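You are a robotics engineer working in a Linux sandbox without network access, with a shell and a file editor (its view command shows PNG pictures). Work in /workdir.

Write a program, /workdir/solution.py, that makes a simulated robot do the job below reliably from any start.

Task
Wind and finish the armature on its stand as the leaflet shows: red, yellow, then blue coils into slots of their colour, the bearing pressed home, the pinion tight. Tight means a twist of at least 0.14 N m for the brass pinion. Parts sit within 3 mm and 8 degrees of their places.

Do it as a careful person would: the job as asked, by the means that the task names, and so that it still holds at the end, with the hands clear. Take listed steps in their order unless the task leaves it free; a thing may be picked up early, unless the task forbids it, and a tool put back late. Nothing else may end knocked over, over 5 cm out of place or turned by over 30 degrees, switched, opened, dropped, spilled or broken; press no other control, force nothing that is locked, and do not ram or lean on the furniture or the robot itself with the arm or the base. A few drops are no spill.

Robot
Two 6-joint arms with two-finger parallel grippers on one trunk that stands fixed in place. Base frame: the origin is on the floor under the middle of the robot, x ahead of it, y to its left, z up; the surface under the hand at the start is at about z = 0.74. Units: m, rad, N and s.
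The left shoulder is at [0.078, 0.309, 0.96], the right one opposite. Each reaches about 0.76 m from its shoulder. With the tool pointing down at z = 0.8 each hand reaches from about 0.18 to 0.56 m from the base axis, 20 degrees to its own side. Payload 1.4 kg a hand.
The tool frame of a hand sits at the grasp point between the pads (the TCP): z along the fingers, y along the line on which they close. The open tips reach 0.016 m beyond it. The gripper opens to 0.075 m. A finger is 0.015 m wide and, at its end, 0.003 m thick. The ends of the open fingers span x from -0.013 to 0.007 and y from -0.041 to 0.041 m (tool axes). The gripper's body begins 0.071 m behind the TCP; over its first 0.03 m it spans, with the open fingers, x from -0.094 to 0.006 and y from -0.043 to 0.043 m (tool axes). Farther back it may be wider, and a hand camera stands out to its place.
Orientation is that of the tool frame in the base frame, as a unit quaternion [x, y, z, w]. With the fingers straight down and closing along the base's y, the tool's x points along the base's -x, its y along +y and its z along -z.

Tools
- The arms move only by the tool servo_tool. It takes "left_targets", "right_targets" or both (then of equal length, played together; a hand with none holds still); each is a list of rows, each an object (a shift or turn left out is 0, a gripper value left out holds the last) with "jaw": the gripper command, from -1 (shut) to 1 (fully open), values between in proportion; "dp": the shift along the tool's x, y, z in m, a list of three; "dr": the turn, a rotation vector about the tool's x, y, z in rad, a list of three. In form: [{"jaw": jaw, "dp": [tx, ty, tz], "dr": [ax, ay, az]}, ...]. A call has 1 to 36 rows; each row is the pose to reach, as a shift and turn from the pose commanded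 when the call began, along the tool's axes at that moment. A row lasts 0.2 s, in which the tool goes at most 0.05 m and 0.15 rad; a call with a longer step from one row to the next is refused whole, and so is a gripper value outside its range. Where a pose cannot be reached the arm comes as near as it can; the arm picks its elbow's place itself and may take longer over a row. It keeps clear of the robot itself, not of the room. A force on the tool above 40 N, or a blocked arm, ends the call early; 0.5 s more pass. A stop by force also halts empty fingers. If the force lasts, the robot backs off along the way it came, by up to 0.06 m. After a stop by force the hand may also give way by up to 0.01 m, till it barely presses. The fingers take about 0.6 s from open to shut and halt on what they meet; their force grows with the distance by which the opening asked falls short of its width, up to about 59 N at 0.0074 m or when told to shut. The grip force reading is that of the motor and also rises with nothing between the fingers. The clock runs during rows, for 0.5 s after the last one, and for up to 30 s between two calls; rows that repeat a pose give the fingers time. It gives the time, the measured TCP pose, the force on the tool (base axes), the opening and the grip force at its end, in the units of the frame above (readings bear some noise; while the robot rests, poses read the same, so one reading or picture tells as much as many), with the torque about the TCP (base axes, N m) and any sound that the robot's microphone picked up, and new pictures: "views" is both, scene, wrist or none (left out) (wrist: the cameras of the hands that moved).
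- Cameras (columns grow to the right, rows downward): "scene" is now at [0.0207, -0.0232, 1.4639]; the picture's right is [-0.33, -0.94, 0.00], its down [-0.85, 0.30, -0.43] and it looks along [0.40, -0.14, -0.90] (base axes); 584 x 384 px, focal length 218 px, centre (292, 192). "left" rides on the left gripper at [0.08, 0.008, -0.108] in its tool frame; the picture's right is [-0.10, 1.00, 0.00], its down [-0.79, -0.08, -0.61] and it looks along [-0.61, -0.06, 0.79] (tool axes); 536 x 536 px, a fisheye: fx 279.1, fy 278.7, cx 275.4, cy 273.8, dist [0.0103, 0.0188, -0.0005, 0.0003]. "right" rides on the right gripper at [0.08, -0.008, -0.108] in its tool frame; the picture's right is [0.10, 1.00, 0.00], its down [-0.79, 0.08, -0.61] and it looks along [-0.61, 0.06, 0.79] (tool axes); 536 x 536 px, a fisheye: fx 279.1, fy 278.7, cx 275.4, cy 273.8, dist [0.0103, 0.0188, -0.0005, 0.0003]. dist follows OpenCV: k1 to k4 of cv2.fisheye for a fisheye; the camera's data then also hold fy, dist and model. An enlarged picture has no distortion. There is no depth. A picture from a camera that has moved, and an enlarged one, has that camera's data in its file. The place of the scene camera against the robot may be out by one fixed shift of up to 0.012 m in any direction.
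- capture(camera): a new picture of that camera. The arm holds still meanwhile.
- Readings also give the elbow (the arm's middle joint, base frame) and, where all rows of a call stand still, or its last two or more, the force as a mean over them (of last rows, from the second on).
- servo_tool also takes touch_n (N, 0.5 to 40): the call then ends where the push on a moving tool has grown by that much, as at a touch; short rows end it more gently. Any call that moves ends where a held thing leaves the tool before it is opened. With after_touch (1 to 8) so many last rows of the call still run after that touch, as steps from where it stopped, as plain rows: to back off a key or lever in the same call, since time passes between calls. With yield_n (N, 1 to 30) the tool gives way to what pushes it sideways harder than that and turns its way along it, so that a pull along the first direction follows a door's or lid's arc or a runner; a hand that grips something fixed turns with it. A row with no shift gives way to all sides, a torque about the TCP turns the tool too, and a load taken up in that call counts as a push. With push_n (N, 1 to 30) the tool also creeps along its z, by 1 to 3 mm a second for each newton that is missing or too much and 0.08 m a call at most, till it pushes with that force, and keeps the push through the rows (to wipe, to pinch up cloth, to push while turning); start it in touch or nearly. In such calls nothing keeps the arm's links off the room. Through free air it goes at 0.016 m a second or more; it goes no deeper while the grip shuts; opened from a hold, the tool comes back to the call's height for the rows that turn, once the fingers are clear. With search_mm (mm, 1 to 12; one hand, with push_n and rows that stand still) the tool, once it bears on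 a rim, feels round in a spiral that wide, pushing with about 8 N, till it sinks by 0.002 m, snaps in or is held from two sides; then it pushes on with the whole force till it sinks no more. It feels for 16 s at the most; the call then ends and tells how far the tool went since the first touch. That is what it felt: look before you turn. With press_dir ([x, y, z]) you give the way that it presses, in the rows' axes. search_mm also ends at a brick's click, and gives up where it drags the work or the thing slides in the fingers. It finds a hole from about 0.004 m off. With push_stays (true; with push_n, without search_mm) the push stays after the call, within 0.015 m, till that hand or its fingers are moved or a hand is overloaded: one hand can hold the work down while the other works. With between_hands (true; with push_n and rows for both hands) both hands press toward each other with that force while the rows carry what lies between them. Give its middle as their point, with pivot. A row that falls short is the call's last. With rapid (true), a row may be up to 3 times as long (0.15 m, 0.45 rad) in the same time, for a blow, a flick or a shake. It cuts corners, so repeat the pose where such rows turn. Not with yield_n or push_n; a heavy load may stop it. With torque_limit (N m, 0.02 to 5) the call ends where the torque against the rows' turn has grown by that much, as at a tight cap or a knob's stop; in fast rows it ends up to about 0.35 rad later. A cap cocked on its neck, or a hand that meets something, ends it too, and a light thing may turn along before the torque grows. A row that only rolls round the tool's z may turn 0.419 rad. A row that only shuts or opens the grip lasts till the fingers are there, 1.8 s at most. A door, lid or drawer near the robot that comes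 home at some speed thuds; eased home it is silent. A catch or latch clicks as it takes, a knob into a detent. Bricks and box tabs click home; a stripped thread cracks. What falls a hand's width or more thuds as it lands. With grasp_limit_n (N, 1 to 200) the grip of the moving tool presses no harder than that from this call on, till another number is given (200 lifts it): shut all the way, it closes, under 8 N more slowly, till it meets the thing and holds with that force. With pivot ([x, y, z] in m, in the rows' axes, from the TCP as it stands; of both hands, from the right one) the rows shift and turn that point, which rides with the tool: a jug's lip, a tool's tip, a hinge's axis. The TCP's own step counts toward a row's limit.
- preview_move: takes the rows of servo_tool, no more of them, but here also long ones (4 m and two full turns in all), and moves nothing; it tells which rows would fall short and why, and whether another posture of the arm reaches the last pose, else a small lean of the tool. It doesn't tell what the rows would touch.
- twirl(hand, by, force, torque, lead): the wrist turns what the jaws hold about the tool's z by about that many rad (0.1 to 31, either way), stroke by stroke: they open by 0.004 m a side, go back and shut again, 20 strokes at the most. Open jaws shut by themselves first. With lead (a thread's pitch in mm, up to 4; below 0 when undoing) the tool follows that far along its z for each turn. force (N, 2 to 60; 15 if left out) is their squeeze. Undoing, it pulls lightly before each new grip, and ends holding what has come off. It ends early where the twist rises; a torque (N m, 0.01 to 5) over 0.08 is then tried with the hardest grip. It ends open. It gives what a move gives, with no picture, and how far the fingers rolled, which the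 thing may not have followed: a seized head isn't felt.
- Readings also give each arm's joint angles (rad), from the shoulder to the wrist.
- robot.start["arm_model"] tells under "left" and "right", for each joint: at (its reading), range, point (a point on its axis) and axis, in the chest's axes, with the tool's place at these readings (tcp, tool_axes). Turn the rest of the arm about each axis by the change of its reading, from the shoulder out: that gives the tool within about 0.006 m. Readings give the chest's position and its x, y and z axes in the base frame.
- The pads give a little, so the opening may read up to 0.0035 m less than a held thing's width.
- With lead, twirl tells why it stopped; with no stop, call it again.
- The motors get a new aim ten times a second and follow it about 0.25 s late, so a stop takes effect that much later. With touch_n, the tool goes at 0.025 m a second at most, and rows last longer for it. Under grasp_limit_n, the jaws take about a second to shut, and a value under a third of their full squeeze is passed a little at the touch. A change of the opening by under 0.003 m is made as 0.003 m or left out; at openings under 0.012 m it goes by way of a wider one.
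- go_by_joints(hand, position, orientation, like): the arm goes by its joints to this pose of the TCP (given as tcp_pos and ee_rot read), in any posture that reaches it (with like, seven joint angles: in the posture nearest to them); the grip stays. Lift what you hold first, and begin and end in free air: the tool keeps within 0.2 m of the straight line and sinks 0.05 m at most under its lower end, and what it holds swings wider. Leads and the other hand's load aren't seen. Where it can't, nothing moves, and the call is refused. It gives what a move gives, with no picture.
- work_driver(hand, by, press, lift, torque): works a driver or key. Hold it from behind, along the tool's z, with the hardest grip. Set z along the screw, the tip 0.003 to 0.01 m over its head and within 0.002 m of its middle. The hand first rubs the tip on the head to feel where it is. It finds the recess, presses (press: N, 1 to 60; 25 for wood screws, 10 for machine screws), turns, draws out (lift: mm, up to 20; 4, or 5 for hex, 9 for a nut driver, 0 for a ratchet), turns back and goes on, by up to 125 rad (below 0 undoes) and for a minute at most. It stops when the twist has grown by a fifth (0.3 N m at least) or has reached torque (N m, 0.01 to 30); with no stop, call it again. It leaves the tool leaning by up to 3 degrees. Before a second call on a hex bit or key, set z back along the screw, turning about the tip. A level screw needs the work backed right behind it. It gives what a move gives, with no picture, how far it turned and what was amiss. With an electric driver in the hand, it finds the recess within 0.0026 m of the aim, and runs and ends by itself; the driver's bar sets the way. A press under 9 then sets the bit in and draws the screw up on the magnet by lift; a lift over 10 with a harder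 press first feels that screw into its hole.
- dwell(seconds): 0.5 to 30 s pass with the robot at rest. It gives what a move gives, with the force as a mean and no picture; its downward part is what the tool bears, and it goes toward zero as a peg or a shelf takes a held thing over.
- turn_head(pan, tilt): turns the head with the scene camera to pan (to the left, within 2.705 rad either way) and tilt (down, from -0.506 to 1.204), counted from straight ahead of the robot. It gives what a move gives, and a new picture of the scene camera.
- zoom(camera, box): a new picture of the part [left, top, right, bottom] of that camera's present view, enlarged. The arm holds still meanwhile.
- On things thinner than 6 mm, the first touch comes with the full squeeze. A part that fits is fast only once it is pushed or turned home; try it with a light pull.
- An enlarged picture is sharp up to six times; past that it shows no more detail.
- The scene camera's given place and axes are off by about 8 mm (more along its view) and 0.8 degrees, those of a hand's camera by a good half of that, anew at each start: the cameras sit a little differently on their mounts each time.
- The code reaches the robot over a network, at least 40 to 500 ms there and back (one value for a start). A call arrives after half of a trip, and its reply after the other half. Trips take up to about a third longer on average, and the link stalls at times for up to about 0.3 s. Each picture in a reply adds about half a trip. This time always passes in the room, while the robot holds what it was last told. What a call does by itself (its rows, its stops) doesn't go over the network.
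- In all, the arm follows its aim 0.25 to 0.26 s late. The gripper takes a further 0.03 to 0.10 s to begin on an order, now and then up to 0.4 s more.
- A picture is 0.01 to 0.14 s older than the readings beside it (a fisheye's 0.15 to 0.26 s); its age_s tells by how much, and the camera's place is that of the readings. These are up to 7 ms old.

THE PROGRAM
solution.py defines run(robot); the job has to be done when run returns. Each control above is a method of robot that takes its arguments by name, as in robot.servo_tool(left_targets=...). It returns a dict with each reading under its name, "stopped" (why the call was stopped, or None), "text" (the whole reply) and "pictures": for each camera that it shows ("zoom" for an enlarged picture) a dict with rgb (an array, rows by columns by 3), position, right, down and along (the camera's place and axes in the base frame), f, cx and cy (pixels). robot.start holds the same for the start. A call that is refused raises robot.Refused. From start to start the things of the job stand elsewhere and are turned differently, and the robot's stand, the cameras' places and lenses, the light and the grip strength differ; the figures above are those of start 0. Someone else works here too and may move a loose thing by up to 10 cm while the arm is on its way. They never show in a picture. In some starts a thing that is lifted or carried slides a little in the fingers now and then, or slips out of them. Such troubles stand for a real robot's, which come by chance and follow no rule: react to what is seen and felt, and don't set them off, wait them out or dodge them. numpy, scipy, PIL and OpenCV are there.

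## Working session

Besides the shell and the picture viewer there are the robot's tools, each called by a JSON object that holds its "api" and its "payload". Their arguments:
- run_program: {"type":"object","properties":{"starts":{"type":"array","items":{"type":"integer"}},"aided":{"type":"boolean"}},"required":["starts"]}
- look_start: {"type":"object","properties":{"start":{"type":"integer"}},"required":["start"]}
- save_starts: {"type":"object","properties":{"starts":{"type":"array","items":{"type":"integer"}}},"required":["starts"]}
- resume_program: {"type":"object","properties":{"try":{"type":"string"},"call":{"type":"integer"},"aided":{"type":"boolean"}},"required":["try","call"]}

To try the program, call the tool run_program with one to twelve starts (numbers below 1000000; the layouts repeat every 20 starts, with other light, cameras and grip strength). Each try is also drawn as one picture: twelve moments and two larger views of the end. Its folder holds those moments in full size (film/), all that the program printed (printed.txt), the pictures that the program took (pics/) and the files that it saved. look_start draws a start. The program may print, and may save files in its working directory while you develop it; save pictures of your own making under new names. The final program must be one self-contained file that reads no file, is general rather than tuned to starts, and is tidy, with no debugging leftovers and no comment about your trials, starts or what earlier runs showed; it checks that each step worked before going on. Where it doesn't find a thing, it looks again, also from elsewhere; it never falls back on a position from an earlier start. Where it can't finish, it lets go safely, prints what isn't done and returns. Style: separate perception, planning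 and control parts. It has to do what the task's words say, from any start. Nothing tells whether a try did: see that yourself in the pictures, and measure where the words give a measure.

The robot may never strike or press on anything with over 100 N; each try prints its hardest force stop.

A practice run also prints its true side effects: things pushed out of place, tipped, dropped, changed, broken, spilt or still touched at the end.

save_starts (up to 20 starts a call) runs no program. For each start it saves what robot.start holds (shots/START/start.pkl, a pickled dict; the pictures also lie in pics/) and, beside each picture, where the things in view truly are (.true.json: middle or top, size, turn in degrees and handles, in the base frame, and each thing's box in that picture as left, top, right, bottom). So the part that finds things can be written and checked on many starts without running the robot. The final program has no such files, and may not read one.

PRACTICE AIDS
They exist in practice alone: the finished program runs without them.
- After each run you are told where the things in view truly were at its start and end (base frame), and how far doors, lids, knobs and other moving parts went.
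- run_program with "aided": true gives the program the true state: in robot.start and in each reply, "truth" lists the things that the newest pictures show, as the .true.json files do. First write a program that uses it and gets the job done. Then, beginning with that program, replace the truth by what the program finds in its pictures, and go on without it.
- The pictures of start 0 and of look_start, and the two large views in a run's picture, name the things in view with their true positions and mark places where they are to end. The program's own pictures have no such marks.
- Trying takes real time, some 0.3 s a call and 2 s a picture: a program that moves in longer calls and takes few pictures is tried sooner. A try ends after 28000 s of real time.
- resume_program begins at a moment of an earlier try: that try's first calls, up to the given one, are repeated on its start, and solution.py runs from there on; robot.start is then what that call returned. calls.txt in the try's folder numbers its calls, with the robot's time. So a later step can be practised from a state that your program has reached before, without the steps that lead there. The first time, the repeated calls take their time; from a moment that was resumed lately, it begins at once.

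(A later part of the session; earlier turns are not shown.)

```bash
cd /workdir && ls && wc -l src/*.py dev/*.py && cat build.sh && cat src/00_head.py src/10_geometry.py src/20_fit.py
```

```text
__pycache__
build.sh
dev
mont.py
pics
runs
shots
solution.py
src
start0
view
   11 src/00_head.py
   86 src/10_geometry.py
  294 src/20_fit.py
  198 src/30_shapes.py
  105 src/40_find.py
   71 src/50_kinematics.py
   84 src/55_plan.py
  154 src/60_arm.py
   62 src/65_hand.py
   67 src/70_bench.py
   21 dev/an3.py
   16 dev/an7.py
    9 dev/an8.py
   28 dev/an9.py
   46 dev/base0.py
   35 dev/cal.py
   23 dev/cal1.py
   34 dev/cal2.py
   12 dev/cal3.py
   51 dev/cal4.py
   49 dev/cal5.py
   58 dev/cal6.py
   52 dev/dbg.py
   30 dev/dv.py
   30 dev/e1.py
   35 dev/e2.py
   32 dev/e3.py
   29 dev/e4.py
   32 dev/e5.py
   11 dev/e6.py
    8 dev/e7.py
   18 dev/e8.py
   17 dev/e9.py
   24 dev/enum1.py
   28 dev/kin0.py
    5 dev/t.py
   14 dev/t_find.py
 1879 total
#!/bin/sh
# usage: build.sh [extra.py]   (with an extra file the dev harness is included)
cd /workdir
if [ -n "$1" ]; then cat src/*.py dev/dbg.py "$@" > solution.py; else cat src/*.py > solution.py; fi
python3 -m py_compile solution.py
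"""Winds and finishes an armature on its stand."""

import copy
from functools import cached_property, partial

import cv2
import numpy as np
from scipy.ndimage import maximum_filter1d
from scipy.spatial.transform import Rotation


# ======================================================================================
# Geometry: a pose is a 4 x 4 matrix, lengths are in metres
# ======================================================================================

MM = 1e-3
DEG = np.pi / 180
X, Y, Z = np.eye(3)
ORIGIN = np.zeros(3)


def rotation(vector):
    return Rotation.from_rotvec(np.asarray(vector, float)).as_matrix()


def rotation_vector(matrix):
    return Rotation.from_matrix(matrix).as_rotvec()


def pose(position=ORIGIN, axes=np.eye(3)):
    result = np.eye(4)
    result[:3, :3], result[:3, 3] = axes, position
    return result


def inverse(frame):
    return pose(-frame[:3, :3].T @ frame[:3, 3], frame[:3, :3].T)


def apply(frame, points):
    return np.asarray(points) @ frame[:3, :3].T + frame[:3, 3]


def upright(position, heading=0.0):
    return pose(position, rotation(heading * Z))


def shifted(frame, shift):
    return pose(frame[:3, 3] + shift, frame[:3, :3])


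def nudged(frame, step):
    """The frame shifted by step[:3] and turned about its origin by step[3:] (outer axes)."""
    return pose(frame[:3, 3] + step[:3], rotation(step[3:]) @ frame[:3, :3])


def difference(goal, frame):
    """The step that nudges frame onto goal."""
    return np.r_[goal[:3, 3] - frame[:3, 3], rotation_vector(goal[:3, :3] @ frame[:3, :3].T)]


def unit(vectors):
    return vectors / (np.linalg.norm(vectors, axis=-1, keepdims=True) + 1e-12)


def norm(vector):
    return float(np.linalg.norm(vector))


def wrap(angle, period=2 * np.pi):
    return (angle + period / 2) % period - period / 2


def heading_of(frame):
    return np.arctan2(frame[1, 0], frame[0, 0])


def lean_of(frame):
    return np.arccos(np.clip(frame[2, 2], -1, 1))


def radial(angles):
    angles = np.asarray(angles, float)
    return np.stack([np.cos(angles), np.sin(angles), np.zeros_like(angles)], -1)


def rectangle(half_x, half_y, height=0.0):
    return np.array([[half_x, half_y, height], [-half_x, half_y, height],
                     [-half_x, -half_y, height], [half_x, -half_y, height]], float)


def rings(*profile, count=72):
    """The corners of a body of revolution, from its (radius, height) profile."""
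    out = radial(np.arange(count) * 2 * np.pi / count)
    return np.vstack([out * radius + height * Z for radius, height in profile])


# ======================================================================================
# Perception: pictures, and fitting the outline of a known shape to them
# ======================================================================================

class View:
    """A white-balanced picture with its camera."""

    def __init__(self, picture, white=np.ones(3)):
        self.rgb = cv2.GaussianBlur(picture["rgb"].astype(np.float32), (0, 0), 0.7)
        self.rgb *= (white.mean() / white).astype(np.float32)
        axes = np.column_stack([picture["right"], picture["down"], picture["along"]])
        self.pose = pose(picture["position"], Rotation.from_matrix(axes).as_matrix())
        self.focal = np.array([picture["f"], picture.get("fy", picture["f"])])
        self.centre = np.array([picture["cx"], picture["cy"]]) - 0.5
        self.dist = picture["dist"] if picture.get("model") == "fisheye" else None
        self.size = np.array(self.rgb.shape[1::-1])

    @cached_property
    def hsv(self):
        return to_hsv(self.rgb)

    @property
    def eye(self):
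        return self.pose[:3, 3]

    def project(self, points):
        local = (np.asarray(points) - self.eye) @ self.pose[:3, :3]
        if self.dist is None:
            return self.centre + self.focal * local[..., :2] / np.maximum(local[..., 2:], 1e-4)
        off_axis = np.linalg.norm(local[..., :2], axis=-1, keepdims=True) + 1e-12
        angle = np.arctan2(off_axis, local[..., 2:])
        bent = angle * np.polyval(np.r_[self.dist[::-1], 1.0], angle ** 2)
        return self.centre + self.focal * bent * local[..., :2] / off_axis

    def ray(self, pixels):
        flat = (np.asarray(pixels, float) - self.centre) / self.focal
        if self.dist is not None:
            bent = np.linalg.norm(flat, axis=-1, keepdims=True) + 1e-12
            angle = bent
            for _ in range(8):
                angle = bent / np.polyval(np.r_[self.dist[::-1], 1.0], angle ** 2)
            flat = flat / bent * np.tan(np.minimum(angle, 1.5))
        return unit(np.concatenate([flat, np.ones_like(flat[..., :1])], -1)) @ self.pose[:3, :3].T

    def on_level(self, pixels, height):
        """Where the rays of these pixels meet the level plane at this height."""
        rays = self.ray(pixels)
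        return self.eye + rays * (height - self.eye[2]) / np.minimum(rays[..., 2:], -1e-3)

    def shows(self, pixels, border=4):
        return np.all((pixels > border) & (pixels < self.size - 1 - border), axis=-1)

    def pixels_per_metre(self, point):
        side = unit(np.cross(point - self.eye, self.pose[:3, 1])) * MM
        return norm(self.project(point + side) - self.project(point)) / MM

    def sample(self, pixels):
        grid = pixels.astype(np.float32)
        return cv2.remap(self.rgb, grid[..., 0], grid[..., 1], cv2.INTER_LINEAR, borderMode=cv2.BORDER_REPLICATE)

    def colours_at(self, pixels):
        index = np.clip(np.rint(pixels).astype(int), 0, self.size - 1)
        return self.hsv[index[..., 1], index[..., 0]]


def to_hsv(rgb):
    return cv2.cvtColor(np.ascontiguousarray(rgb, np.float32), cv2.COLOR_RGB2HSV)


def colour(hue, spread, least, most=1.0, darkest=14.0):
    """A test on HSV values for a range of hue and saturation."""
    def test(hsv):
        return ((np.abs(wrap(hsv[..., 0] - hue, 360.0)) <= spread) & (hsv[..., 1] >= least)
                & (hsv[..., 1] <= most) & (hsv[..., 2] >= darkest))
    return test


def border_of(inside):
    """An edge test: this colour on the inner side and another on the outer."""
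    return lambda a, b: inside(a) & ~inside(b)


def between(outside, ratio):
    """An edge test: this colour on the outer side, and the inner side darker by this ratio."""
    return lambda a, b: outside(b) & (a[..., 2] < ratio * b[..., 2])


def brighter(ratio, inside=None):
    """An edge test: the inner side is brighter by this ratio (darker, for a ratio under 1)."""
    def test(a, b):
        step = a[..., 2] > ratio * b[..., 2] if ratio > 1 else a[..., 2] < ratio * b[..., 2]
        return step if inside is None else step & inside(a)
    return test


class Outline:
    """Points on the visible edges of a shape, in its own frame, as seen from an eye.

    Each point has the edge's direction, a direction into the inner side and a colour test.
    Sizes are given in millimetres.
    """

    def __init__(self, eye):
        self.eye = eye / MM
        self.tests, self.rows = [], []

    def add(self, points, along, inward, test):
        if test not in self.tests:
            self.tests.append(test)
        kind = np.full((len(points), 1), self.tests.index(test))
        self.rows.append(np.hstack([points, np.broadcast_to(along, points.shape),
                                    np.broadcast_to(inward, points.shape), kind]))

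    def line(self, start, end, inward, test, gap=1.5):
        start, end = np.asarray(start, float), np.asarray(end, float)
        count = max(1, int(round(norm(end - start) / gap)))
        share = (np.arange(count)[:, None] + 0.5) / count
        self.add(start + share * (end - start), unit(end - start), inward, test)

    def loop(self, corners, test, gap=1.5, trim=0.1):
        """A flat convex face; the edges stop short of its corners."""
        corners = np.asarray(corners, float)
        for start, end in zip(corners, np.roll(corners, -1, 0)):
            cut = trim * (end - start)
            self.line(start + cut, end - cut, unit(corners.mean(0) - (start + end) / 2), test, gap)

    def silhouette(self, corners, test, count=60):
        """The rim of the convex body that these corners span."""
        middle = corners.mean(0)
        ahead = unit(middle - self.eye)
        side = unit(np.cross(ahead, Z + 0.01 * X))
        seen = (corners - self.eye) @ np.column_stack([side, np.cross(ahead, side), ahead])
        flat = (seen[:, :2] / seen[:, 2:] * 1e3).astype(np.float32)
        order = cv2.convexHull(flat, returnPoints=False).ravel()
        order = np.roll(order, -order.argmin())
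        order = np.r_[order, order[0]]
        run = np.r_[0, np.cumsum(np.linalg.norm(np.diff(flat[order].astype(float), axis=0), axis=1))]
        spots = np.interp((np.arange(count) + 0.5) / count * run[-1], run, np.arange(len(order)))
        starts, ends = corners[order[spots.astype(int)]], corners[order[spots.astype(int) + 1]]
        points = starts + (spots % 1)[:, None] * (ends - starts)
        self.add(points, unit(ends - starts), unit(middle - points), test)

    def sweep(self, sections, test, gap=1.5):
        """The two rims of a bar that runs through these cross-sections."""
        for first, second in zip(sections, sections[1:]):
            way = second.mean(0) - first.mean(0)
            across = np.cross(way, first.mean(0) - self.eye)
            if norm(across) > 0.3 * norm(way) * norm(first.mean(0) - self.eye):
                for side in (unit(across), -unit(across)):
                    outmost = ((first + second) @ side).argmax()
                    self.line(first[outmost], second[outmost], -side, test, gap)

    def circle(self, radius, height, test, inward=(-1, 0), side=0, count=60):
        """A level circle; inward is (outward, upward); side 1 or -1 keeps its near or far part."""
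        out = radial((np.arange(count) + 0.5) * 2 * np.pi / count)
        if side:
            out = out[side * (out @ self.eye - radius) > 0.1 * norm(self.eye[:2])]
        self.add(out * radius + height * Z, np.cross(Z, out), inward[0] * out + inward[1] * Z, test)

    def flanks(self, radius, low, high, test, gap=1.5):
        """The two straight sides of an upright cylinder."""
        distance = norm(self.eye[:2])
        if distance > 1.5 * radius:
            for sign in (-1, 1):
                out = radial(np.arctan2(self.eye[1], self.eye[0]) + sign * np.arccos(radius / distance))
                self.line(out * radius + low * Z, out * radius + high * Z, -out, test, gap)

    def hide(self, radius, low, high):
        """Drops the points so far that lie behind this upright cylinder."""
        rows = np.vstack(self.rows)
        start, way = rows[:, :3], self.eye - rows[:, :3]
        square = (way[:, :2] ** 2).sum(1) + 1e-9
        nearest = -(start[:, :2] * way[:, :2]).sum(1) / square
        half = np.sqrt(np.maximum(nearest ** 2 - ((start[:, :2] ** 2).sum(1) - radius ** 2) / square, 0))
        levels = (np.array([[low], [high]]) - start[:, 2]) / (way[:, 2] + 1e-9)
        enter = np.maximum(np.maximum(nearest - half, levels.min(0)), 0)
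        leave = np.minimum(np.minimum(nearest + half, levels.max(0)), 1)
        self.rows = [rows[leave <= enter]]


class Probes:
    """The outline of a shape laid over a view: short scan lines across its edges."""

    SIDE = 3

    def __init__(self, view, shape, frame):
        outline = shape(apply(inverse(frame), view.eye))
        rows = np.vstack(outline.rows)
        points = rows[:, :3] * MM
        pixels, along, inward = (view.project(apply(frame, points + 0.1 * MM * way))
                                 for way in (0, rows[:, 3:6], rows[:, 6:9]))
        along = along - pixels
        step = 0.1 * MM * view.pixels_per_metre(frame[:3, 3])
        normals = unit(along[:, ::-1] * (1, -1))
        facing = ((inward - pixels) * normals).sum(1)
        keep = view.shows(pixels) & (np.linalg.norm(along, axis=1) > 0.15 * step) & (np.abs(facing) > 0.08 * step)
        self.view, self.tests, self.kinds = view, outline.tests, rows[keep, 9]
        self.points, self.pixels = points[keep], pixels[keep]
        self.normals = (-np.sign(facing)[:, None] * normals)[keep]

    def passes(self, inner, outer):
        passed = np.zeros(inner.shape[:-1], bool)
        for kind, test in enumerate(self.tests):
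            rows = self.kinds == kind
            passed[rows] = test(inner[rows], outer[rows])
        return passed

    def best_shift(self, reach, stride):
        """The shift in the picture, within reach, at which most colour tests pass, and their share."""
        steps = np.arange(-(reach // stride), reach // stride + 1) * stride
        shifts = np.stack(np.meshgrid(steps, steps), -1).reshape(-1, 2)
        if not len(self.points):
            return np.zeros(2), 0.0
        spots, side = self.pixels[:, None] + shifts, max(stride, 2.0) * self.normals[:, None]
        score = self.passes(self.view.colours_at(spots - side), self.view.colours_at(spots + side)).mean(0)
        score = cv2.GaussianBlur(score.reshape(len(steps), -1), (0, 0), 0.6).ravel()
        return shifts[score.argmax()], score.max()

    def scan(self, reach):
        """Finds along each scan line the colour steps that pass its test, as offsets in pixels."""
        self.offsets = np.full((len(self.points), 1), 1e3)
        if not len(self.points):
            return
        steps = np.arange(-reach - self.SIDE, reach + self.SIDE + 1)
        lines = self.pixels[:, None] + steps[:, None] * self.normals[:, None]
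        across = self.normals[:, None, ::-1] * (1, -1)
        profile = sum(self.view.sample(lines + k * across) for k in (-1.2, 0, 1.2)) / 3
        slope = np.pad(profile[:, 2:] - profile[:, :-2], ((0, 0), (1, 1), (0, 0)))
        slope = np.linalg.norm(slope - 0.6 * slope.mean(-1, keepdims=True), axis=-1)
        before, here, after = (slope[:, self.SIDE + k:len(steps) - self.SIDE + k] for k in (-1, 0, 1))
        hsv = to_hsv(profile)
        found = (here >= before) & (here > after) & (here > 1.5)
        found &= here > 0.6 * maximum_filter1d(slope, 7, axis=1)[:, self.SIDE:-self.SIDE]
        found &= self.passes(hsv[:, :-2 * self.SIDE], hsv[:, 2 * self.SIDE:]) & self.view.shows(lines[:, self.SIDE:-self.SIDE])
        peak = 0.5 * (before - after) / np.minimum(before - 2 * here + after, -1e-6)
        self.offsets = np.where(found, steps[self.SIDE:-self.SIDE] + peak, 1e3)

    def offsets_at(self, frame):
        return ((self.view.project(apply(frame, self.points)) - self.pixels) * self.normals).sum(1)

    def misses(self, frame):
        """How far each point lies from the nearest step on its scan line."""
        gaps = self.offsets - self.offsets_at(frame)[:, None]
        return gaps[np.arange(len(gaps)), np.abs(gaps).argmin(1)]


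class Fit:
    """A fitted pose, the share of the outline that supports it in each view, and its doubt."""

    def __init__(self, frame, shares, doubt):
        self.pose, self.shares, self.doubt = frame, shares, doubt
        self.share = float(np.mean(shares))


def spread(shift, lean, turn):
    """How far a pose may be from its guess: in millimetres, and degrees of lean and of turn."""
    return np.r_[np.broadcast_to(shift, 3) * MM, lean * DEG, lean * DEG, turn * DEG]


def slide_onto(view, shape, guess, reach):
    """The guess moved across the view, by up to reach, to where its outline matches best."""
    scale = view.pixels_per_metre(guess[:3, 3])
    pixels = max(reach * scale, 4.0)
    shift, score = Probes(view, shape, guess).best_shift(pixels, float(np.clip(pixels / 16, 1.5, 5)))
    ray = view.ray(view.project(guess[:3, 3]) + shift)
    return pose(view.eye + ray * norm(guess[:3, 3] - view.eye), guess[:3, :3]), score


def fit_shape(views, shape, guess, leeway, reach=2 * MM, start=None):
    """The pose at which the shape's outline lies on the edges in the views.

    The leeway holds it to the guess along the shape's own axes; reach is how far edges are sought.
    """
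    frame = guess if start is None else start
    to_own = np.kron(np.eye(2), guess[:3, :3].T) / leeway[:, None]
    for share_of_reach in (1.0, 0.5, 0.25, 0.0):
        probes = [Probes(view, shape, frame) for view in views]
        widths = [max(2.5, share_of_reach * reach * view.pixels_per_metre(frame[:3, 3])) for view in views]
        for probe, width in zip(probes, widths):
            probe.scan(int(width) + 2)
        slopes = [np.column_stack([(probe.offsets_at(nudged(frame, 1e-5 * e)) - probe.offsets_at(frame)) / 1e-5
                                   for e in np.eye(6)]) for probe in probes]
        for narrowing in (1.2, 1.0, 0.8, 0.7, 0.6):
            normal, pull = to_own.T @ to_own, to_own.T @ to_own @ difference(guess, frame)
            for probe, slope, width in zip(probes, slopes, widths):
                misses = probe.misses(frame)
                weights = np.maximum(1 - (misses / (narrowing * width)) ** 2, 0) ** 2 / max(1.0, 0.4 * width) ** 2
                normal += slope.T @ (weights[:, None] * slope)
                pull += slope.T @ (weights * misses)
            frame = nudged(frame, np.linalg.solve(normal, pull))
    shares = [np.mean(np.abs(probe.misses(frame)) < 1.2) if len(probe.points) > 10 else 0.0 for probe in probes]
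    return Fit(frame, shares, np.sqrt(np.diag(np.linalg.inv(normal))))
```

```bash
cd /workdir && cat src/30_shapes.py src/40_find.py
```

```text
# ======================================================================================
# Perception: the shapes of the things (millimetres, each in its own frame, z up)
# ======================================================================================

is_red = colour(0, 11, 0.45)
is_yellow = colour(50, 9, 0.55)
is_blue = colour(222, 14, 0.45)
is_stand_blue = colour(203, 22, 0.17, 0.75)
is_copper = colour(20, 10, 0.45)
is_wood = colour(32, 9, 0.27, 0.68)
is_teal = colour(168, 13, 0.35)
is_green = colour(148, 18, 0.2, darkest=8)
is_brass = colour(41, 8, 0.45)
is_cream = colour(50, 18, 0.13, 0.48)
COIL_COLOURS = {"red": is_red, "yellow": is_yellow, "blue": is_blue}

LIGHTER, DARKER, MUCH_DARKER = brighter(1.15), brighter(0.87), brighter(0.72)
EDGE_OF = {tint: border_of(tint) for tint in (is_red, is_yellow, is_blue, is_stand_blue, is_wood,
                                              is_teal, is_green, is_brass, is_cream)}
HOLE_IN = {tint: between(tint, 0.7) for tint in (is_red, is_yellow, is_blue, is_wood)}
BOSS_FOOT, BOSS_RIM = brighter(0.9, is_stand_blue), brighter(1.15, is_stand_blue)


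def on_stand(inner, outer):
    return ~is_stand_blue(inner) & is_stand_blue(outer)


def copper_edge(inner, outer):
    other = (outer[..., 1] < inner[..., 1] - 0.13) | (np.abs(wrap(outer[..., 0] - inner[..., 0], 360.0)) > 13)
    return is_copper(inner) & other


def any_edge(inner, outer):
    return (np.abs(inner[..., 2] - outer[..., 2]) > 0.08 * outer[..., 2]) | (outer[..., 1] > inner[..., 1] + 0.15)


def fingers_shape(opening, eye):
    """Both fingers at this opening, in the tool's frame."""
    outline, half = Outline(eye), opening / MM / 2
    for side in (-1, 1):
        outer = [(6, side * (half + y), z) for y, z in ((2.94, 14.5), (7.66, -12), (11.78, -22), (16.77, -34))]
        inner = [(x, side * (half + y), z) for x, y, z in ((-4, -0.2, 13), (-15.4, 0.2, 5), (-24.2, 0.7, -5), (-41.9, 1.8, -27))]
        for corners, inward in ((outer, -side * Y), (inner, side * Y)):
            for start, end in zip(corners, corners[1:]):
                outline.line(start, end, inward, MUCH_DARKER)
        outline.line((5.5, side * (half + 0.9), 16), (5.5, side * (half + 2.1), 16), -Z, MUCH_DARKER, 0.3)
    return outline


def stand_shape(eye):
    """Origin on the bench under the socket; the socket's slot runs along y."""
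    outline = Outline(eye)
    outline.silhouette(np.vstack([rectangle(50 - dx, 60 - dy, z) for dx, dy, z in (
        (0, 2.5, 0), (2.5, 0, 0), (0, 2.5, 6.9), (2.5, 0, 6.9), (1.8, 1.8, 10.6))]), EDGE_OF[is_stand_blue], 150)
    for corner in rectangle(38, 48):
        outline.silhouette(corner + rings((4.2, 10.6), (4.2, 13.2), (3.6, 13.8), count=6)[:, [1, 0, 2]], on_stand, 18)
    outline.hide(20, 0, 40)
    outline.circle(20.1, 10.6, BOSS_FOOT, (0, 1), side=1)
    outline.circle(20.1, 32.1, BOSS_RIM, side=1)
    outline.silhouette(np.vstack([rectangle(10.5 - cut, 14.9 - cut, z) for cut, z in ((0, 32.3), (0, 39.7), (2.5, 42.2))]),
                       on_stand, 50)
    return outline


SLOTS = [(rotation((75 + 30 * k) * DEG * Z), list(COIL_COLOURS)[k // 2 % 3]) for k in range(12)]


def core_shape(eye):
    """Origin on the axis at the slots' tops; the cross pin and the red slots lie along y."""
    outline = Outline(eye)
    steepness = outline.eye[2] / norm(outline.eye)
    for axes, name in SLOTS:
        tint, (out, side, _) = COIL_COLOURS[name], axes.T
        if steepness > 0.25:
            outline.line(axes @ (16.84, -3.5, 0), axes @ (16.84, 3.5, 0), out, EDGE_OF[tint], 1.3)
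            for sign in (-1, 1):
                outline.line(axes @ (19.8, sign * 4.83, 0), axes @ (28, sign * 4.83, 0), -sign * side, EDGE_OF[tint], 1.3)
        if steepness > 0.5:
            outline.loop((rectangle(3.78, 2.37, -1.14) + 23 * X) @ axes.T, HOLE_IN[tint], 1.5, 0.15)
        if out @ (outline.eye - 30 * out) > 0.3 * norm(outline.eye[:2]):
            outline.line(axes @ (30, -1.7, -26.3), axes @ (30, 1.7, -26.3), Z, EDGE_OF[tint], 1)
            for sign in (-1, 1):
                outline.line(axes @ (30, sign * 2.53, -2), axes @ (30, sign * 2.53, -25.3), -sign * side, EDGE_OF[tint], 2)
    outline.hide(7, 0, 70)
    return outline


COIL_HEIGHTS = {"red": 45.0, "yellow": 53.0, "blue": 61.0}
LEG = 22.22


def bar_section(middle, wide, half_wide, half_thick, rounding, thick=Y):
    angles = (np.arange(16) + 0.5) * np.pi / 8
    u = np.sign(np.cos(angles)) * (half_wide - rounding) + rounding * np.cos(angles)
    v = np.sign(np.sin(angles)) * (half_thick - rounding) + rounding * np.sin(angles)
    return np.asarray(middle, float) + np.outer(u, wide) + np.outer(v, thick)


def add_coil(outline, name, low):
    head, edge = COIL_HEIGHTS[name] - 3.38, EDGE_OF[COIL_COLOURS[name]]
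    for side in (-1, 1):
        spine = [((side * LEG, 0, low), side * X)]
        for angle, bow in ((0, 0), (30, 0), (60, 0.26), (90, 1.64)):
            out = side * np.cos(angle * DEG) * X + np.sin(angle * DEG) * Z
            spine.append(((side * (LEG - 7.05), bow, head - 7.05) + 7.05 * out, out))
        spine.append(((side * 10.9, 2.96, head), Z))
        outline.sweep([bar_section(middle, wide, 2.99, 1.78, 0.9) for middle, wide in spine], copper_edge)
    sleeve = [bar_section((9.92 * t, 4.4 - t * t, head), Z, 3.38, 1.94, 0, unit(0.2 * t * X + Y)) for t in np.linspace(-1, 1, 5)]
    outline.sweep(sleeve, edge, 1.2)
    for side, corners in ((-1, sleeve[0][::4]), (1, sleeve[-1][::4])):
        sight = unit(outline.eye - corners.mean(0))
        for start, end in zip(corners, np.roll(corners, -1, 0)):
            if unit((start + end) / 2 - corners.mean(0)) @ sight > 0.3 and abs(sight[0]) < 0.6:
                outline.line(0.85 * start + 0.15 * end, 0.15 * start + 0.85 * end, -side * X, edge, 1.0)


def coil_shape(name, low, eye):
    """Origin between the legs' ends, the head bowed toward y; the legs show from low upward."""
    outline = Outline(eye)
    add_coil(outline, name, low)
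    return outline


RACK_PLACES = 42.0 * (np.arange(6) - 2.5)
RACK_FLOOR, RACK_TOP = 6.0, 22.05


def rack_shape(empty, eye):
    """Origin on the bench under its middle, long along y; the holes of the empty places show."""
    outline = Outline(eye)
    outline.silhouette(np.vstack([rectangle(35.9, 125.7, z) for z in (0, RACK_TOP)]), EDGE_OF[is_wood], 260)
    for place, y in enumerate(RACK_PLACES):
        for x in (-LEG, LEG):
            corners = rectangle(4.5, 3.31, RACK_TOP) + (x, y, 0)
            if place in empty:
                outline.loop(corners, HOLE_IN[is_wood], 0.7, 0.08)
            else:
                outline.line(corners[0], corners[3], -X, HOLE_IN[is_wood], 1.2)
                outline.line(corners[1], corners[2], X, HOLE_IN[is_wood], 1.2)
    return outline


def tube(radius, height, cut=0.3):
    return rings((radius - cut, 0), (radius, cut), (radius, height - cut), (radius - cut, height))


def band_shape(eye):
    outline = Outline(eye)
    outline.silhouette(tube(29.5, 11.14), EDGE_OF[is_cream], 100)
    outline.circle(26.91, 11.14, EDGE_OF[is_cream], (1, 0), side=1)
    outline.circle(29.16, 10.94, LIGHTER, side=1)
    outline.circle(26.91, 10.94, LIGHTER, (1, 0), side=-1)
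    return outline


def collar_shape(eye):
    outline = Outline(eye)
    outline.silhouette(tube(10, 7.24), EDGE_OF[is_teal])
    outline.circle(9.96, 7.09, LIGHTER, side=1)
    outline.circle(5.5, 7.04, DARKER)
    return outline


def fan_shape(eye):
    outline = Outline(eye)
    outline.circle(26, 0, EDGE_OF[is_green], (-1, 1), side=1, count=160)
    outline.flanks(26, 0, 6, EDGE_OF[is_green], 1)
    outline.circle(9.74, 9.15, LIGHTER, count=40)
    outline.circle(5.72, 8.95, DARKER, count=40)
    return outline


def bearing_shape(eye):
    outline = Outline(eye)
    outline.circle(9.06, 8.39, MUCH_DARKER, side=1)
    outline.circle(9.06, 7.15, MUCH_DARKER, side=-1)
    outline.circle(5.97, 8.39, MUCH_DARKER, (1, 0), side=-1, count=40)
    outline.circle(5.97, 7.15, MUCH_DARKER, (1, 0), side=1, count=40)
    outline.circle(4.31, 8.19, DARKER, count=30)
    outline.silhouette(tube(10.5, 8.39), any_edge, 40)
    return outline


def pinion_shape(eye):
    outline, top = Outline(eye), 16.8 * Z
    outline.circle(4.17, top[2], DARKER, count=40)
    for out in radial(np.arange(14) * np.pi / 7):
        across, nearness = np.cross(Z, out), out @ unit(outline.eye * (1, 1, 0))
        edge = EDGE_OF[is_brass] if nearness < -0.3 else LIGHTER
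        for side in (-1, 1):
            outline.line(10.3 * out + 1.46 * side * across + top, 12.2 * out + 0.83 * side * across + top, -side * across, edge, 0.8)
        tip = np.array([12.5 * out - 0.5 * across, 12.5 * out + 0.5 * across])
        outline.line(*(tip + top), -out, edge, 0.5)
        if nearness > 0.6:
            outline.line(*(tip + 4.22 * Z), Z, EDGE_OF[is_brass], 0.5)
    return outline


# ======================================================================================
# Perception: finding the things on the bench
# ======================================================================================

BENCH = 0.74


def bench_white(picture):
    """The colour that the grey bench has in this picture."""
    view = View(picture)
    spots = np.array([(x, y, BENCH) for x in np.linspace(0.25, 0.55, 20) for y in np.linspace(-0.45, 0.35, 40)])
    pixels = view.project(spots)
    colours = view.sample(pixels[view.shows(pixels)][None])[0]
    return np.median(colours[colours.sum(1) > 0.7 * np.percentile(colours.sum(1), 70)], axis=0)


def patches(view, mask, height, gap):
    """The mask's patches, laid on the level at this height: middle, heading of the width, width, length."""
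    size = max(1, int(gap * view.pixels_per_metre(view.on_level(view.size / 2, height))))
    mask = cv2.morphologyEx(mask.astype(np.uint8), cv2.MORPH_CLOSE, np.ones((size, size), np.uint8))
    found = []
    for contour in cv2.findContours(mask, cv2.RETR_EXTERNAL, cv2.CHAIN_APPROX_NONE)[0]:
        if len(contour) >= 8:
            middle, sides, angle = cv2.minAreaRect(view.on_level(contour[:, 0], height)[:, :2].astype(np.float32))
            found.append((np.array(middle), (angle + 90 * (sides[0] > sides[1])) * DEG, min(sides), max(sides)))
    return found


def tinted(tint):
    return lambda view: tint(view.hsv)


def slot_colours(view):
    return is_red(view.hsv) | is_yellow(view.hsv) | is_blue(view.hsv)


def dark_spots(view):
    light = view.hsv[..., 2]
    size = 2 * int(4 * MM * view.pixels_per_metre(view.on_level(view.size / 2, BENCH))) + 3
    return (light < 0.62 * cv2.morphologyEx(light, cv2.MORPH_CLOSE, np.ones((size, size), np.uint8))) & (view.hsv[..., 1] < 0.3)


class Thing:
    """What a thing looks like. Its patch in a picture lies at some height and has a width and length (mm)."""

    def __init__(self, name, shape, mask, level, widths, lengths, radius, height, headings=(0,), origin=0.0, squared=False):
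        self.name, self.shape, self.mask = name, shape, mask
        self.widths, self.lengths = np.array(widths) * MM, np.array(lengths) * MM
        self.level, self.radius, self.height, self.origin = level * MM, radius * MM, height * MM, origin * MM
        self.headings, self.squared = np.array(headings) * DEG, squared

    def sightings(self, view, allowed=lambda point: True):
        """Where the thing might stand in this view, the likeliest first, with their scores."""
        found = []
        for middle, heading, width, length in patches(view, self.mask(view), BENCH + self.level, 0.2 * self.radius):
            point = np.r_[middle, BENCH + self.origin]
            if self.widths[0] < width < self.widths[1] and self.lengths[0] < length < self.lengths[1] and allowed(point):
                guess, score = self.best_heading(view, upright(point, heading * self.squared), 0.5 * self.radius)
                found.append((on_bench(view, guess, self.origin), score))
        return sorted(found, key=lambda sighting: -sighting[1])

    def best_heading(self, view, guess, reach):
        return max((slide_onto(view, self.shape, guess @ upright(ORIGIN, turn), reach) for turn in self.headings),
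                   key=lambda match: match[1])


def on_bench(view, frame, origin):
    """The frame moved along the line of sight till it stands at its height over the bench."""
    return pose(view.on_level(view.project(frame[:3, 3]), BENCH + origin), frame[:3, :3])


STAND = Thing("stand", stand_shape, tinted(is_stand_blue), 6, (85, 125), (105, 150), 78, 42, squared=True)
RACK = Thing("rack", partial(rack_shape, ()), tinted(is_wood), 14, (60, 135), (225, 300), 60, 67, squared=True)
CORE = Thing("core", core_shape, slot_colours, 92, (35, 80), (50, 105), 30, 169, np.arange(0, 180, 7.5), origin=102)
BAND = Thing("band", band_shape, tinted(is_cream), 6, (25, 75), (48, 90), 29.5, 11.5)
COLLAR = Thing("collar", collar_shape, tinted(is_teal), 4, (12, 28), (15, 36), 10.2, 7.5)
FAN = Thing("fan", fan_shape, tinted(is_green), 4, (35, 64), (43, 72), 26, 9.5)
BEARING = Thing("bearing", bearing_shape, dark_spots, 6, (8, 28), (12, 36), 10.5, 8)
PINION = Thing("pinion", pinion_shape, tinted(is_brass), 9, (16, 36), (20, 52), 12.5, 17, np.arange(0, 25, 4.3))
RINGS = (BAND, COLLAR, FAN, BEARING, PINION)


def find_leaflet(view):
    """The two ends of the leaflet's foot, left one first, or None."""
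    light = cv2.GaussianBlur(view.hsv[..., 2], (0, 0), 1.0)
    paper = (light > 1.3 * np.median(light[len(light) // 3:])) & (view.hsv[..., 1] < 0.2)
    paper = cv2.morphologyEx(paper.astype(np.uint8), cv2.MORPH_CLOSE, np.ones((5, 5), np.uint8))
    paper = cv2.morphologyEx(paper, cv2.MORPH_OPEN, np.ones((7, 7), np.uint8))
    for contour in sorted(cv2.findContours(paper, cv2.RETR_EXTERNAL, cv2.CHAIN_APPROX_NONE)[0], key=cv2.contourArea)[::-1]:
        corners = view.on_level(cv2.approxPolyDP(cv2.convexHull(contour), 4, True)[:, 0], BENCH)
        sides = [(a, b) for a, b in zip(corners, np.roll(corners, -1, 0)) if abs(a[1] - b[1]) > 0.15]
        if sides and corners[:, 0].min() > 0.4:
            return sorted(min(sides, key=lambda side: side[0][0] + side[1][0]), key=lambda corner: -corner[1])
    return None


def before_leaflet(foot, eye, point):
    """Whether this point on the bench is in plain view, and not just a picture on the leaflet."""
    if foot is None:
        return True
    left, right = foot
    side = lambda a, b: np.cross(b - a, point - a)[2]
    return side(left, right) < 0 or side(eye, left) > 0.01 or side(eye, right) < -0.01
```

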